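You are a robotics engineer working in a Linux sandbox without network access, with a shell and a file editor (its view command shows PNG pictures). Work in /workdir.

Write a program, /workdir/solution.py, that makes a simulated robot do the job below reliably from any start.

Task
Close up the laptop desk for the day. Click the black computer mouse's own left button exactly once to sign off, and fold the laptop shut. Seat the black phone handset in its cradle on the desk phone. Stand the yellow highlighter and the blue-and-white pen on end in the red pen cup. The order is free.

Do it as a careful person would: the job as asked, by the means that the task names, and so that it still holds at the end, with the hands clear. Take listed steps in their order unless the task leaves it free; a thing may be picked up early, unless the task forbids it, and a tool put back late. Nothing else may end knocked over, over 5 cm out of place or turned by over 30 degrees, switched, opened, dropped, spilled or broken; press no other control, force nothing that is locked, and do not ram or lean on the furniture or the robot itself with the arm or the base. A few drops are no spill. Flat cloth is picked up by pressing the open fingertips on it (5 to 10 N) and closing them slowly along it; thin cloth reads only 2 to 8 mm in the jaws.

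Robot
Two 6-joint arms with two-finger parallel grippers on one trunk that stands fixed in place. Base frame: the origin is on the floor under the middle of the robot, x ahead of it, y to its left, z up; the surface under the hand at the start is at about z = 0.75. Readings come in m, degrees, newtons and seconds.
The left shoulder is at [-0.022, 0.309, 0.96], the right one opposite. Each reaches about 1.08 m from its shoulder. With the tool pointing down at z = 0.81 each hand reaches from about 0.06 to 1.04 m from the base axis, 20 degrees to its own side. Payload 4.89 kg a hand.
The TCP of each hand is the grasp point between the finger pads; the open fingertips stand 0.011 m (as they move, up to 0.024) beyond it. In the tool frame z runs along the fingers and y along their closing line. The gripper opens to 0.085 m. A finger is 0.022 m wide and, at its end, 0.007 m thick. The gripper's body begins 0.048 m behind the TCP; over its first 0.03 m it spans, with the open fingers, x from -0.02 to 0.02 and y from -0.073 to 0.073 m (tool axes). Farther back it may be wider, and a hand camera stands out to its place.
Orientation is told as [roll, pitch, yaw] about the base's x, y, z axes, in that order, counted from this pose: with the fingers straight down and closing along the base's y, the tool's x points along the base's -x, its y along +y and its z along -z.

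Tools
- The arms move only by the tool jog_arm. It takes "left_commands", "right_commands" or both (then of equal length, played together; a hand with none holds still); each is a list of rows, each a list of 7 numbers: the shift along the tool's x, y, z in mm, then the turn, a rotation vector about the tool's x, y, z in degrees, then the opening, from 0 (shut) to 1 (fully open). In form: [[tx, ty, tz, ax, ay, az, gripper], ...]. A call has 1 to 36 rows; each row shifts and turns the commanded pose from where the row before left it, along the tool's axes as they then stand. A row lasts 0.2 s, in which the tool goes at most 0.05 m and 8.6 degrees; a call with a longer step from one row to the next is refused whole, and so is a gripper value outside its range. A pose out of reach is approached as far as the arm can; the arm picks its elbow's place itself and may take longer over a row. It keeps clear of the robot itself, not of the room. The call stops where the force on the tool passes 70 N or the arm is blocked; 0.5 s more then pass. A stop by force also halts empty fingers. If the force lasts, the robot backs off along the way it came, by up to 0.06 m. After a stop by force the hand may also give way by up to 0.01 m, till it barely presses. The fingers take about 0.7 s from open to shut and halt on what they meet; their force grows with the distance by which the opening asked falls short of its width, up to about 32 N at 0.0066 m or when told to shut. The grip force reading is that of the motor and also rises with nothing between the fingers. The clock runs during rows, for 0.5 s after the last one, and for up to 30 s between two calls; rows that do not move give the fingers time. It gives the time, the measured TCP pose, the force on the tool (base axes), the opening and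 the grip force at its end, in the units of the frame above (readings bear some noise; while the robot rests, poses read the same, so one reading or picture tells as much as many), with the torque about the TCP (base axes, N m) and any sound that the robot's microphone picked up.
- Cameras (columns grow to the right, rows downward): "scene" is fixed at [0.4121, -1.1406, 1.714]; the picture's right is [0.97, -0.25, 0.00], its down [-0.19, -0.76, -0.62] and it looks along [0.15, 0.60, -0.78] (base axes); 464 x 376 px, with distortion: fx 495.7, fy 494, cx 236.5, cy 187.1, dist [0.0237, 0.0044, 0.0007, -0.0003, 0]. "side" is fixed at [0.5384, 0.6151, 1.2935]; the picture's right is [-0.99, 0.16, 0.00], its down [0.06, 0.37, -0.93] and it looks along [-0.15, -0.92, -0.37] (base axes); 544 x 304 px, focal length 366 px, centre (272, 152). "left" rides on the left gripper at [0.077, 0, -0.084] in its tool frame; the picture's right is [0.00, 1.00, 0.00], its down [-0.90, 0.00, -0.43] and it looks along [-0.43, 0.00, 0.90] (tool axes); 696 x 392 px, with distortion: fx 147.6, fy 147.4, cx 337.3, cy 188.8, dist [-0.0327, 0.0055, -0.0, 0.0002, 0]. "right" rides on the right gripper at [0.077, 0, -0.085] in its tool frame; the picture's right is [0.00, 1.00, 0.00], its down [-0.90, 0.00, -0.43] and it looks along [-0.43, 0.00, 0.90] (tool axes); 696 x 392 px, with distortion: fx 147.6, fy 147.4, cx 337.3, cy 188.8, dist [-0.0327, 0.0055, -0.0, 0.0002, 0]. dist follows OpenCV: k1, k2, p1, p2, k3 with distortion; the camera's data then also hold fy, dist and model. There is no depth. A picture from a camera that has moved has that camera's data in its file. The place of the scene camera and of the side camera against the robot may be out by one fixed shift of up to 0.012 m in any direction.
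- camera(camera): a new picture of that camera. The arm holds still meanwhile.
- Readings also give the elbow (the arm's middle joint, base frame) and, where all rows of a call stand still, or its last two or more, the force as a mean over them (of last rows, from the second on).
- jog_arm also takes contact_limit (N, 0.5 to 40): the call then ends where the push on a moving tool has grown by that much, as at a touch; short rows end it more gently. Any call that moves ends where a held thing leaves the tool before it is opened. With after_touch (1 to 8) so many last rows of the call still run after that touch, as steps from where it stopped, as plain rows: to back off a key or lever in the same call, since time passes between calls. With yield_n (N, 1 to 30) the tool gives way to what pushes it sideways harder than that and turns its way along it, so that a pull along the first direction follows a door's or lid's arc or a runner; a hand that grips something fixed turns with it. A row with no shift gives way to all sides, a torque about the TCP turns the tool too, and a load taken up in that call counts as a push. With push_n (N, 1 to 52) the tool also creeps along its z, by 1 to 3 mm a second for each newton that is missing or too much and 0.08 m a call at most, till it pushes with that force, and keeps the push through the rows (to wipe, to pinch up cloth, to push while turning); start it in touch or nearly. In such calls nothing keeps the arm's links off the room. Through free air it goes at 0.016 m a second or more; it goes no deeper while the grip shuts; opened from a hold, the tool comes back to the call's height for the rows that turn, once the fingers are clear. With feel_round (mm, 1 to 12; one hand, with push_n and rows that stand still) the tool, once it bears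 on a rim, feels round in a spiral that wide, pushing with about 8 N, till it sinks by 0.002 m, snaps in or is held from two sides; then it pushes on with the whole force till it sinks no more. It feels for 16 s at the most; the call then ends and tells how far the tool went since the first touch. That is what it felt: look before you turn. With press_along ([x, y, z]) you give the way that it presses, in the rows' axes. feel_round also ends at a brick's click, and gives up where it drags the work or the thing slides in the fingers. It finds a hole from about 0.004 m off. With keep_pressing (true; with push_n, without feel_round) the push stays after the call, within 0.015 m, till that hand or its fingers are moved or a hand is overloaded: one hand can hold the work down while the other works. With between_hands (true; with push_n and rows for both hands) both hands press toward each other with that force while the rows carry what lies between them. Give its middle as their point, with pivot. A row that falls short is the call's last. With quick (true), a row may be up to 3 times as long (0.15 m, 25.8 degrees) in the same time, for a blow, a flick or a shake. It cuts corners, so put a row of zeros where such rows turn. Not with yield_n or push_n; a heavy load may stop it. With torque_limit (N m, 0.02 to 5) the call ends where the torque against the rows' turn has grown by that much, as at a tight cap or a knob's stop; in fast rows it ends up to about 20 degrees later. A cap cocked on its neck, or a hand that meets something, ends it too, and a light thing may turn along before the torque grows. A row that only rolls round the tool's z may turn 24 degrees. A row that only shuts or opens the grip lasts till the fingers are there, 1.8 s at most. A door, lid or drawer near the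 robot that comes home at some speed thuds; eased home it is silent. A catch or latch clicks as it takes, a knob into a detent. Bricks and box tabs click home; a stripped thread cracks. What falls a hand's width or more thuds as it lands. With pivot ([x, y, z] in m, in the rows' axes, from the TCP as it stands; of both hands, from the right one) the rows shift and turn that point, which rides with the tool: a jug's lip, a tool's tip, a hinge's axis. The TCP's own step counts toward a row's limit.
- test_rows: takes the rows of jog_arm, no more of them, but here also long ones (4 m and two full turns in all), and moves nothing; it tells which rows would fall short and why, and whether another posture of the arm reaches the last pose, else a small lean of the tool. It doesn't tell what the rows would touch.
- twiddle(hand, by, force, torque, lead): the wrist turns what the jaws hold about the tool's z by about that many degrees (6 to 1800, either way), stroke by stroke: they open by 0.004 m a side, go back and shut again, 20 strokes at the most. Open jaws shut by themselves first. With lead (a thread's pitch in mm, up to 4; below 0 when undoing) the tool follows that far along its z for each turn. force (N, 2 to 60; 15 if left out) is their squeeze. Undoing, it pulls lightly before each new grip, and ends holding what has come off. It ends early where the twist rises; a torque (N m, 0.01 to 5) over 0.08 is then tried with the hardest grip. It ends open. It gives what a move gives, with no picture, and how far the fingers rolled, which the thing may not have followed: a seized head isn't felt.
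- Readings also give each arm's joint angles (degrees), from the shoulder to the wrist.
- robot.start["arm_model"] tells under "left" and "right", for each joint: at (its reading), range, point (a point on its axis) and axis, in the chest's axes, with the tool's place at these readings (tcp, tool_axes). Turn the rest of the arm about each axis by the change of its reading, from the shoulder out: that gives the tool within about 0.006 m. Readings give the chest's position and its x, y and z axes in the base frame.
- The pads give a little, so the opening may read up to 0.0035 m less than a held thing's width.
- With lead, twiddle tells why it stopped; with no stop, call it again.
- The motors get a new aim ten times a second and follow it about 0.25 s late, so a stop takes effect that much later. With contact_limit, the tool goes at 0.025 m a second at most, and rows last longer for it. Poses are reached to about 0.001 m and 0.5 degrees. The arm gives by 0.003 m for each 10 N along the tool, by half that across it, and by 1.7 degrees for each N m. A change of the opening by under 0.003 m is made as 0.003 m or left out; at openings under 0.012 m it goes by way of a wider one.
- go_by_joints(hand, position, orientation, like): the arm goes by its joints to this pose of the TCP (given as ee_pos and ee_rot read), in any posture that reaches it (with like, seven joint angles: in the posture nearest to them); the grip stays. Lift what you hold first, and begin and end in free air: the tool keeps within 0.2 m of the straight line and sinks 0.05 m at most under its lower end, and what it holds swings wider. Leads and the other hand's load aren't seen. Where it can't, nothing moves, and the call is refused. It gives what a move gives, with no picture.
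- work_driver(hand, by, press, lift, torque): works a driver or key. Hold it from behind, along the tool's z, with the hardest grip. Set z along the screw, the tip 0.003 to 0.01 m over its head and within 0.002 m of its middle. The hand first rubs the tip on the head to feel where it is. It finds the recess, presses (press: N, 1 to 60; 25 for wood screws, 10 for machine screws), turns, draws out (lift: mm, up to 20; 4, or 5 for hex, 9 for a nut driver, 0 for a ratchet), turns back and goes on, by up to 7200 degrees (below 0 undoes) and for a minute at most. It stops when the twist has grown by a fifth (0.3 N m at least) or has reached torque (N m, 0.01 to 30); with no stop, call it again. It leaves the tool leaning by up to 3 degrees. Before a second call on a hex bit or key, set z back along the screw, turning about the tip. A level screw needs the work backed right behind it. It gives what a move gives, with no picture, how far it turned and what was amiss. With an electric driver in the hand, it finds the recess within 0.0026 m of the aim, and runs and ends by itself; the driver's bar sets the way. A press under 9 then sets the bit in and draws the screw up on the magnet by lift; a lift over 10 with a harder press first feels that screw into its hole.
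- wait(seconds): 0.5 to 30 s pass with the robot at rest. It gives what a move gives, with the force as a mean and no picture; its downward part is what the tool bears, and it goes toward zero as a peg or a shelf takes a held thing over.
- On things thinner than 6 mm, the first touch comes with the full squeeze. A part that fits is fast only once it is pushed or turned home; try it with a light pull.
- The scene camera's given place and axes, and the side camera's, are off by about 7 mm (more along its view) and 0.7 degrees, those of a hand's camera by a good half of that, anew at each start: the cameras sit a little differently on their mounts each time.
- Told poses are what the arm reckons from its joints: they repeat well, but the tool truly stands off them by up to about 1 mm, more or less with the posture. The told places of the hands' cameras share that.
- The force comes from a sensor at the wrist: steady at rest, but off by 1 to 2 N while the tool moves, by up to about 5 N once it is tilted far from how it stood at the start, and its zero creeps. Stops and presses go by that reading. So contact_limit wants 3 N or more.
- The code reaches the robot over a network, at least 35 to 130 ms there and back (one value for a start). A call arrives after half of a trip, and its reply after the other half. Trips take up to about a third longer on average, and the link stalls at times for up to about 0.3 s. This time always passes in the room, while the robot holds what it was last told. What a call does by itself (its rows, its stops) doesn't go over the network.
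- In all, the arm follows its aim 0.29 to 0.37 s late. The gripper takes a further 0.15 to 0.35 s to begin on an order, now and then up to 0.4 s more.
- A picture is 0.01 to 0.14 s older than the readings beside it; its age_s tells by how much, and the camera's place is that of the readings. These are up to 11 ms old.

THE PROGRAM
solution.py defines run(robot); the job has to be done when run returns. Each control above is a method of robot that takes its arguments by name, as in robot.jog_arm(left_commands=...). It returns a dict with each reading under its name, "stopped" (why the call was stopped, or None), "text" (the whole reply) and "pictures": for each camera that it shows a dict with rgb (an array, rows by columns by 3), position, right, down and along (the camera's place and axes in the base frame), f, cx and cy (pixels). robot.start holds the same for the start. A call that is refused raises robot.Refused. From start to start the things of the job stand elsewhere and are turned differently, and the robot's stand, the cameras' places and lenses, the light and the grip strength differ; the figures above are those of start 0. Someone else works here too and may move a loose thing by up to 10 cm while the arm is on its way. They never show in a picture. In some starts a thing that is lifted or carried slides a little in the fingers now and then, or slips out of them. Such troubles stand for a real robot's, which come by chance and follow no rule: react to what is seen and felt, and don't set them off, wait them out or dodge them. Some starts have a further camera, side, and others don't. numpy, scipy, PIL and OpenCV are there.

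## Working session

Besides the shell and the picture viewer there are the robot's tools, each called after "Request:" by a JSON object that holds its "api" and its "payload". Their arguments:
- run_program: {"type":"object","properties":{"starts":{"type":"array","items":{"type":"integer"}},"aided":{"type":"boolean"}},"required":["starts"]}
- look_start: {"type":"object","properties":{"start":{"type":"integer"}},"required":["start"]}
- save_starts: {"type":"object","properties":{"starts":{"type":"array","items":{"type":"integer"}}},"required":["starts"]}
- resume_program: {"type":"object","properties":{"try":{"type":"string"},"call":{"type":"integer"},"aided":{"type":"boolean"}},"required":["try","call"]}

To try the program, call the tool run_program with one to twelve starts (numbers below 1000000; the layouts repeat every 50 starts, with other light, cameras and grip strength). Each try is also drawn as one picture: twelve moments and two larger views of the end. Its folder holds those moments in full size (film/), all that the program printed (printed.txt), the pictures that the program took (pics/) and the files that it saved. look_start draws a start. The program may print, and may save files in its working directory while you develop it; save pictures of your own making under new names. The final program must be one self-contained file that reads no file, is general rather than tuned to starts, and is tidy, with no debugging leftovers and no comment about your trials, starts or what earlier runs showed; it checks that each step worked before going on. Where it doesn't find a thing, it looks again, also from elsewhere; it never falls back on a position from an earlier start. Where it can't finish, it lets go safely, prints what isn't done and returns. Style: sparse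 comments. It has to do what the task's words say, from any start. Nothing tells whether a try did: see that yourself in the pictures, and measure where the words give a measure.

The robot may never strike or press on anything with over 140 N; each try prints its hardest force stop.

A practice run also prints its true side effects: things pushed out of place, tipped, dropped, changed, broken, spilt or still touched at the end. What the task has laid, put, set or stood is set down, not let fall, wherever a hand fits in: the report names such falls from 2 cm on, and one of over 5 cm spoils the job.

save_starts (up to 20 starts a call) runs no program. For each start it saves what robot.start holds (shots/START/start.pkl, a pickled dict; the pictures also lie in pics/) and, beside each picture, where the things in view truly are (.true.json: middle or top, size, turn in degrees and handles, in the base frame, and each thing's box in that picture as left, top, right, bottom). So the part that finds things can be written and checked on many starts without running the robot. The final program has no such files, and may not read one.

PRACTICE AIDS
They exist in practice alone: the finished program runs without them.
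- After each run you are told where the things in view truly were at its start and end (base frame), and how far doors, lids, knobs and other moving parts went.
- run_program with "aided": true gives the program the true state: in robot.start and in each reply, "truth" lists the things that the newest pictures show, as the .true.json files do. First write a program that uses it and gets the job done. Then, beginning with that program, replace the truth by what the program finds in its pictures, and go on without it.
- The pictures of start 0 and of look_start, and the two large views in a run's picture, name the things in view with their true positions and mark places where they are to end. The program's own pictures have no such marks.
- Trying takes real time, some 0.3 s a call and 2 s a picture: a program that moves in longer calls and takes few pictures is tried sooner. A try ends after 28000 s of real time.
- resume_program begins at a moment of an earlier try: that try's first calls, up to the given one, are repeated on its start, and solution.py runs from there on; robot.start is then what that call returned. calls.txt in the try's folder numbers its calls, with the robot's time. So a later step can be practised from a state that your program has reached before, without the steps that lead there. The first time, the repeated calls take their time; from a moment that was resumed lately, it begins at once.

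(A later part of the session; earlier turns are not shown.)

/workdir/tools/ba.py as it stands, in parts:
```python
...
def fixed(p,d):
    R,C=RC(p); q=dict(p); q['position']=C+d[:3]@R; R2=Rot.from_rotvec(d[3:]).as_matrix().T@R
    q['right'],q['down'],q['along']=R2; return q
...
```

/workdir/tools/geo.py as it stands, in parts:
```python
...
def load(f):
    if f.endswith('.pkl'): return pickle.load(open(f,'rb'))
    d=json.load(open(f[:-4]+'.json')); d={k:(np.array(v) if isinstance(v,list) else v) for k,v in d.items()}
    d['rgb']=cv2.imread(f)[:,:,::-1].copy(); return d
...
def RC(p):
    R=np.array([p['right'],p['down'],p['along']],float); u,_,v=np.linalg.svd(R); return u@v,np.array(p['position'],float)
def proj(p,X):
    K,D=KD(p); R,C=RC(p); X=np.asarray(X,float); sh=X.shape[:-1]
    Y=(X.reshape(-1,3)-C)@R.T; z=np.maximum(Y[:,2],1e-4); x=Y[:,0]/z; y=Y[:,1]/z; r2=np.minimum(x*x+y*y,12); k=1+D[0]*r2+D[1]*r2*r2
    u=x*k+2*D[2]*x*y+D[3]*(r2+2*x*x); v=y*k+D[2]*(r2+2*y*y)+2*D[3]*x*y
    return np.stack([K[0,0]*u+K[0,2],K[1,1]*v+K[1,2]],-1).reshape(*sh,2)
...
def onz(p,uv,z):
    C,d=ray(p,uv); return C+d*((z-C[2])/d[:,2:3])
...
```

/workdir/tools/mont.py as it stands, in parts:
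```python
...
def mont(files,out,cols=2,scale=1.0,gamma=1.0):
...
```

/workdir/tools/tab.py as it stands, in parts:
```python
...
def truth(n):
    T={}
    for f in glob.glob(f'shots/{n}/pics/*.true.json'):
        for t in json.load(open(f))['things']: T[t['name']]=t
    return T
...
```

Request:
{"api": "run_program", "payload": {"starts": [0], "aided": true}}

```text
start 0: the program ran to its end; ended at 143 s after 118 calls; force stops 0; side effects: none; picture: runs/005_start0/film.png
truly, at the start (base frame, m): computer mouse left key middle [0.407, -0.578, 0.784], slid to -0.0 (shut 0.0, open 0.002); phone handset middle [0.585, -0.681, 0.825], turned -25.0 degrees; phone cradle top [0.839, -0.854, 0.762], turned -140.0 degrees; laptop lid middle [0.866, -0.56, 0.879], turned to 75.0 degrees (shut 0.0, open 125.0); highlighter middle [0.363, -0.369, 0.758], turned 178.0 degrees; pen cup middle [0.282, -0.17, 0.803], turned 121.0 degrees; pen middle [0.36, -0.06, 0.755], turned 180.0 degrees; laser copier power key middle [0.556, -0.825, 0.988], slid to -0.0 (shut 0.0, open 0.003); task lamp head middle [0.712, -0.675, 1.356], turned to -0.0 degrees (shut -30.0, open 40.0); computer mouse right key middle [0.418, -0.597, 0.784], slid to -0.0 (shut 0.0, open 0.002); computer mouse middle [0.39, -0.6, 0.771], turned -60.0 degrees; keyboard alt key middle [0.486, -0.044, 0.767], slid to -0.0 (shut 0.0, open 0.003); keyboard z key middle [0.505, -0.037, 0.768], slid to -0.0 (shut 0.0, open 0.003); keyboard x key middle [0.511, -0.055, 0.768], slid to -0.0 (shut 0.0, open 0.003); keyboard ctrl key middle [0.476, -0.012, 0.767], slid to -0.0 (shut 0.0, open 0.003); keyboard c key middle [0.517, -0.073, 0.768], slid to -0.0 (shut 0.0, open 0.003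)
truly, at the end (base frame, m): computer mouse left key middle [0.408, -0.579, 0.784], slid to -0.0 (shut 0.0, open 0.002); phone handset middle [0.585, -0.681, 0.825], turned -25.0 degrees; phone cradle top [0.839, -0.854, 0.762], turned -140.0 degrees; laptop lid middle [0.866, -0.56, 0.879], turned to 75.0 degrees (shut 0.0, open 125.0); highlighter middle [0.363, -0.369, 0.758], turned 178.0 degrees; pen cup middle [0.282, -0.17, 0.803], turned 121.0 degrees; pen middle [0.36, -0.06, 0.755], turned 180.0 degrees; computer mouse right key middle [0.419, -0.598, 0.784], slid to -0.0 (shut 0.0, open 0.002); computer mouse middle [0.39, -0.601, 0.771], turned -61.0 degrees; mouse mat middle [0.385, -0.56, 0.751], turned -80.0 degrees; highlighter cap middle [0.333, -0.368, 0.758], turned 178.0 degrees; keyboard pad plus key middle [0.59, -0.384, 0.767], slid to -0.0 (shut 0.0, open 0.003); keyboard pad point key middle [0.585, -0.366, 0.767], slid to -0.0 (shut 0.0, open 0.003); keyboard pad minus key middle [0.61, -0.378, 0.768], slid to -0.0 (shut 0.0, open 0.003); desk stapler middle [0.372, -0.837, 0.767], turned -55.0 degrees; keyboard pad zero key middle [0.576, -0.339, 0.767], slid to -0.0 (shut 0.0, open 0.003)
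truly, parts that move: computer mouse left key slides from 0 (shut) to 2 (open) mm: -0 at the start, -0 to 1.5 on the way, -0 at the end; laptop lid turns from 0 (shut) to 125 (open) degrees: 75 at the start, 75 to 75 on the way, 75 at the end; laser copier power key slides from 0 (shut) to 3 (open) mm: -0 at the start, -0 to -0 on the way, -0 at the end; task lamp head turns from -30 (shut) to 40 (open) degrees: -0 at the start, -0 to -0 on the way, -0 at the end; computer mouse right key slides from 0 (shut) to 2 (open) mm: -0 at the start, -0 to -0 on the way, -0 at the end; keyboard alt key slides from 0 (shut) to 3 (open) mm: -0 at the start, -0 to -0 on the way, -0 at the end; keyboard z key slides from 0 (shut) to 3 (open) mm: -0 at the start, -0 to -0 on the way, -0 at the end; keyboard x key slides from 0 (shut) to 3 (open) mm: -0 at the start, -0 to -0 on the way, -0 at the end
go right [ 0.42 -0.59  0.88] err [-0.4  0.4 -0.1] [ 0.2 -0.1  0.1] F [-0.3, -0.1, 0.1] w 0.0 q [-44.9, -2.2, 0.0, 134.2, 131.8, 90.1, -75.0] t 2.1 None
0.033 0.015 0.0332 0.0152 1.2:0.5N:-0.0/-0.0 0.1:0.1N:-0.0/-0.0 -0.9:1.9N:0.6/-0.0 -1.4:2.4N:1.1/-0.0heard: click -2.1:4.4N:1.5/-0.0 -2.3:5.5N:1.5/-0.0 -2.8:7.5N:1.5/-0.0 -2.8:7.8N:1.5/-0.0 [0.407, -0.578, 0.783]
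0.033 0.011 0.0328 0.0114 0.9:-0.2N:-0.0/-0.0 0.2:0.1N:-0.0/-0.0 -0.4:1.4N:0.4/-0.0 -0.8:1.7N:0.8/-0.0 -1.7:3.7N:1.5/-0.0heard: click -1.9:5.5N:1.5/-0.0 -2.0:8.3N:1.5/-0.0 [0.407, -0.578, 0.783]
0.026 0.015 0.0264 0.0142 1.0:0.1N:-0.0/-0.0 -0.2:0.3N:-0.0/-0.0 -0.7:1.2N:0.4/-0.0 -1.2:1.6N:0.6/-0.0heard: click -2.0:2.2N:1.3/-0.0heard: click -2.5:4.6N:1.5/-0.0 -2.7:5.5N:1.5/-0.0 -3.0:7.7N:1.5/-0.0 [0.407, -0.579, 0.783]
0.036 0.011 0.0358 0.0109 1.7:0.3N:-0.0/-0.0 0.9:0.1N:-0.0/-0.0 0.3:1.3N:0.0/-0.0 -0.4:1.8N:0.5/-0.0 -1.6:2.8N:1.5/-0.0heard: click -1.7:5.2N:1.5/-0.0 -1.8:8.3N:1.5/-0.0 [0.407, -0.579, 0.783]
0.026 0.011 0.0261 0.0114 0.8:0.0N:-0.0/-0.0 -0.1:0.4N:-0.0/-0.0 -0.6:1.6N:0.4/-0.0 -1.2:2.0N:0.8/-0.0 -1.7:3.8N:1.5/-0.0heard: click -1.8:5.5N:1.5/-0.0 -1.8:8.0N:1.5/-0.0 -1.9:11.1N:1.5/-0.0 [0.408, -0.579, 0.783]
0.019 0.015 0.019 0.0145 1.2:0.2N:-0.0/-0.0 0.4:0.1N:-0.0/-0.0 -0.2:1.0N:0.1/-0.0 -1.0:1.9N:0.8/-0.0 -1.7:2.4N:1.2/-0.0heard: click -2.2:4.0N:1.5/-0.0 -2.5:5.3N:1.5/-0.0 -2.8:7.7N:1.5/-0.0 [0.408, -0.579, 0.783]
0.036 0.018 0.0364 0.0179 1.3:0.3N:-0.0/-0.0 0.3:0.5N:-0.0/-0.0 -1.0:0.5N:-0.0/-0.0 -1.9:0.3N:-0.0/-0.0 -2.9:0.3N:-0.0/-0.0 -2.9:0.4N:-0.0/-0.0 -4.4:0.4N:-0.0/-0.0 -5.7:0.4N:-0.0/-0.0 [0.408, -0.579, 0.784]
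0.03 0.007 0.0299 0.0064 1.2:0.4N:-0.0/-0.0 0.3:0.6N:-0.0/-0.0 -0.1:2.4N:0.2/-0.0 -0.2:3.3N:0.2/-0.0 -0.2:6.1N:0.3/-0.0 -0.3:8.9N:0.3/-0.0 [0.408, -0.579, 0.784]
0.036 0.005 0.0356 0.0048 1.1:0.3N:-0.0/-0.0 0.1:0.9N:-0.0/-0.0 -0.4:1.9N:0.5/-0.0 -1.2:2.6N:1.1/-0.0heard: click -1.7:5.0N:1.5/-0.0 -1.7:6.2N:1.5/-0.0 -1.6:9.2N:1.5/-0.0 [0.408, -0.579, 0.783]
0.026 0.019 0.0257 0.019 1.3:0.8N:-0.0/-0.0 0.2:0.8N:-0.0/-0.0 -0.6:0.8N:-0.0/-0.0 -1.7:0.8N:-0.0/-0.0 -2.6:0.7N:-0.0/-0.0 -3.7:0.6N:-0.0/-0.0 -4.6:0.7N:-0.0/-0.0 -6.0:0.8N:-0.0/-0.0 [0.408, -0.579, 0.784]
```

```bash
cd /workdir; cat > v/t.py <<'E'
import sys; sys.path.insert(0,'tools')
from geo import *; from mont import mont; from ba import fixed
np.set_printoptions(precision=4,suppress=True)
d=np.array([.0007,0,-.0053,*np.radians([-.18,.1,.05])])
L=lambda r,n: fixed(load(f'runs/00{r}_start0/{n}.pkl'),d)
a=np.radians(-50);A=np.array([[np.cos(a),np.sin(a),0],[-np.sin(a),np.cos(a),0],[0,0,1]]);c=np.array([.839,-.854,0])
print('corner',A@(onz(L(3,'l0'),(202,58),.75)[0]-c), A@(onz(L(3,'p0'),(93,135),.75)[0]-c),A@(onz(L(3,'p1'),(232,47),.75)[0]-c))
def draw(im,p,lo,hi,s,col,A=A,c=c):
    import itertools
    V=[np.array(v) for v in itertools.product(*zip(lo,hi))]
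    for v in V:
        for w in V:
            if (v!=w).sum()==1 and (v<=w).all():
                X=(v+np.linspace(0,1,40)[:,None]*(w-v))@A+c; R,C=RC(p); ok=(X-C)@R[2]>0.03
                uv=(proj(p,X[ok])+.5)*s
                if len(uv)>1: cv2.polylines(im,[np.clip(uv,-3000,3000).astype(np.int32)],False,col,1)
ims=[]
for p in(L(4,'c1'),L(4,'c2'),L(4,'c3'),L(4,'c5')):
    im=cv2.resize((255*(p['rgb'][:300,40:640,::-1]/255.)**.5).astype(np.uint8),None,fx=1.6,fy=1.6,interpolation=cv2.INTER_CUBIC)
    q=dict(p); q['cx']=p['cx']-40
    draw(im,q,(-.185,-.53,.75),(.17,-.155,1.02),1.6,(0,255,0))
    draw(im,q,(-.235,-.50,.955),(-.185,-.17,1.0),1.6,(0,0,255))
    draw(im,q,(-.17,-.50,1.02),(.15,-.19,1.09),1.6,(255,0,0))
    draw(im,q,(-.088,-.14,.75),(.08,.03,.84),1.6,(255,0,255))
    ims.append(im)
mont(ims,'v/a.png',2)
E
python3 v/t.py
```

```text
corner [-0.1842 -0.1412  0.75  ] [-0.1927 -0.53    0.75  ] [-0.185  -0.1411  0.75  ]
```

View /workdir/v/a.png

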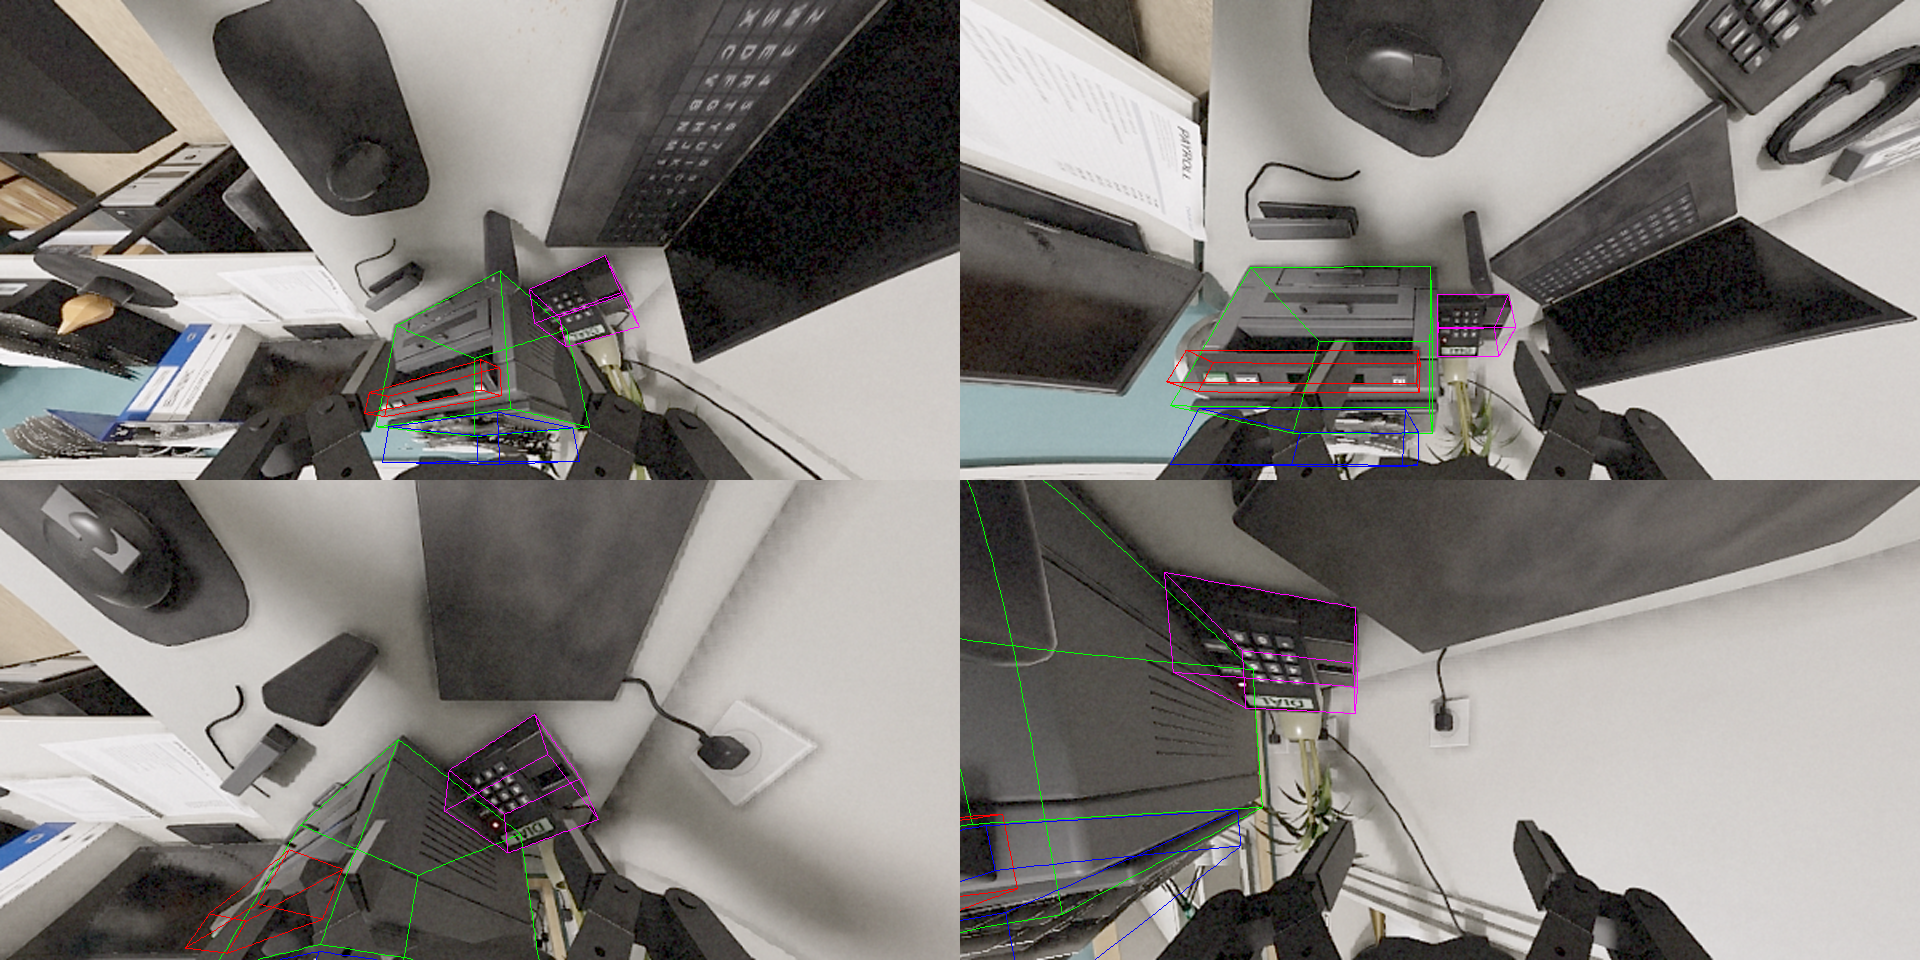

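```bash
cd /workdir; cat > v/t.py <<'E'
import sys; sys.path.insert(0,'tools')
from geo import *; from mont import mont; from ba import fixed; from tab import truth
np.set_printoptions(precision=4,suppress=True)
d=np.array([.0007,0,-.0053,*np.radians([-.18,.1,.05])])
L=lambda r,n: fixed(load(f'runs/00{r}_start0/{n}.pkl'),d)
seen={}
for n in range(40):
    T=truth(n); off=np.array(T['phone cradle']['top'])-[.839,-.854,.762]
    for k,t in T.items():
        if k not in seen and 'key' not in k and 'size' in t and 'centre' in t: seen[k]=1; print(k,np.array(t['centre'])-off,t['size'],t['yaw'])
for f in glob.glob('runs/00[34]_start0/*.pkl'):
    for t in load(f)['truth']:
        k=t['name']
        if k not in seen and not k.endswith('key') and 'centre' in t: seen[k]=1; print(k,t['centre'],t.get('size'),t.get('yaw'))
l0=L(3,'l0'); print('back',onz(l0,[(520,191),(270,191)],.75)); print('kbd',onz(l0,[(450,126),(481,20)],.755))
p=fixed(load('runs/004_start0/pics/000_right.png'),d); print('front',onz(p,[(300,38.5),(580,38)],.75),'kbd',onz(p,[(377,172),(384,209),(517,180),(520,132)],.76),'stand',onz(p,[(335,0.5),(570,0.5)],.797))
print('mug',onz(p,[(547,232)],.75),'postit',onz(p,[(525,193)],.76))
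c=L(4,'cup0'); print('rim',onz(c,[(292,112),(382,112),(337,62.5),(337,162)],.855),'floor',onz(c,[(318,117),(356,117),(337,97),(337,137)],.757))
h=L(4,'hl0'); print('hl',onz(h,[(316.3,115.5),(341.5,115.7),(317,146.5),(340.7,146.7),(318.5,189),(338.5,190)],.766))
h=L(4,'pen0'); print('pen',onz(h,[(266,137.7),(285,137.7),(359,138),(407,138.3),(340,132.7),(340,142.7)],.7545))
E
python3 v/t.py
```

```text
phone handset [ 0.585 -0.681  0.825] [0.046, 0.026, 0.15] -25.0
highlighter [ 0.363 -0.369  0.758] [0.016, 0.024, 0.073] 178.0
pen cup [ 0.282 -0.17   0.803] [0.086, 0.084, 0.105] 121.0
pen [ 0.36  -0.06   0.755] [0.01, 0.009, 0.14] 180.0
computer mouse [ 0.39  -0.6    0.771] [0.061, 0.106, 0.037] -60.0
mouse mat [ 0.385 -0.56   0.751] [0.22, 0.18, 0.003] -80.0
highlighter cap [ 0.333 -0.368  0.758] [0.016, 0.024, 0.029] 178.0
wad of bills [ 0.572 -1.03   1.052] [0.216, 0.279, 0.056] -149.0
desk stapler [ 0.372 -0.838  0.767] [0.036, 0.15, 0.034] -55.0
laptop lid [0.866, -0.56, 0.879] None None
desk stapler arm [0.368, -0.84, 0.791] None None
charging lead [0.322, -0.826, 0.752] None None
laptop [0.784, -0.559, 0.759] [0.35, 0.22, 0.018] -90.0
copier toner door [0.457, -0.918, 0.848] None None
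tied cable coil [0.8, -0.3, 0.762] [0.11, 0.11, 0.024] 180.0
cable clip box [0.91, -0.25, 0.762] [0.07, 0.045, 0.025] -100.0
laptop plug [0.996, -0.75, 0.86] [0.028, 0.032, 0.047] -90.0
toner cartridge [0.501, -0.972, 0.837] [0.28, 0.087, 0.05] -141.0
back [[ 0.9792  0.0676  0.75  ]
 [ 0.9758 -0.8345  0.75  ]]
kbd [[ 0.7232 -0.3619  0.755 ]
 [ 0.574  -0.4146  0.755 ]]
front [[ 0.2387 -0.63    0.75  ]
 [ 0.2346  0.0489  0.75  ]] kbd [[ 0.5754 -0.4101  0.76  ]
 [ 0.72   -0.367   0.76  ]
 [ 0.603   0.086   0.76  ]
 [ 0.4465  0.0105  0.76  ]] stand [[ 0.1978 -0.5449  0.797 ]
 [ 0.1987 -0.0734  0.797 ]]
mug [[0.8511 0.3712 0.75  ]] postit [[0.6542 0.145  0.76  ]]
rim [[ 0.2766 -0.2108  0.855 ]
 [ 0.2767 -0.1276  0.855 ]
 [ 0.2399 -0.1692  0.855 ]
 [ 0.3241 -0.1693  0.855 ]] floor [[ 0.2801 -0.1984  0.757 ]
 [ 0.2802 -0.1401  0.757 ]
 [ 0.2535 -0.1692  0.757 ]
 [ 0.3096 -0.1693  0.757 ]]
hl [[ 0.3193 -0.3792  0.766 ]
 [ 0.3195 -0.356   0.766 ]
 [ 0.3474 -0.38    0.766 ]
 [ 0.3475 -0.3564  0.766 ]
 [ 0.3945 -0.381   0.766 ]
 [ 0.3957 -0.3584  0.766 ]]
pen [[ 0.3601 -0.1291  0.7545]
 [ 0.3601 -0.1101  0.7545]
 [ 0.36   -0.0369  0.7545]
 [ 0.3596  0.0113  0.7545]
 [ 0.3552 -0.0558  0.7545]
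 [ 0.3647 -0.0557  0.7545]]
```

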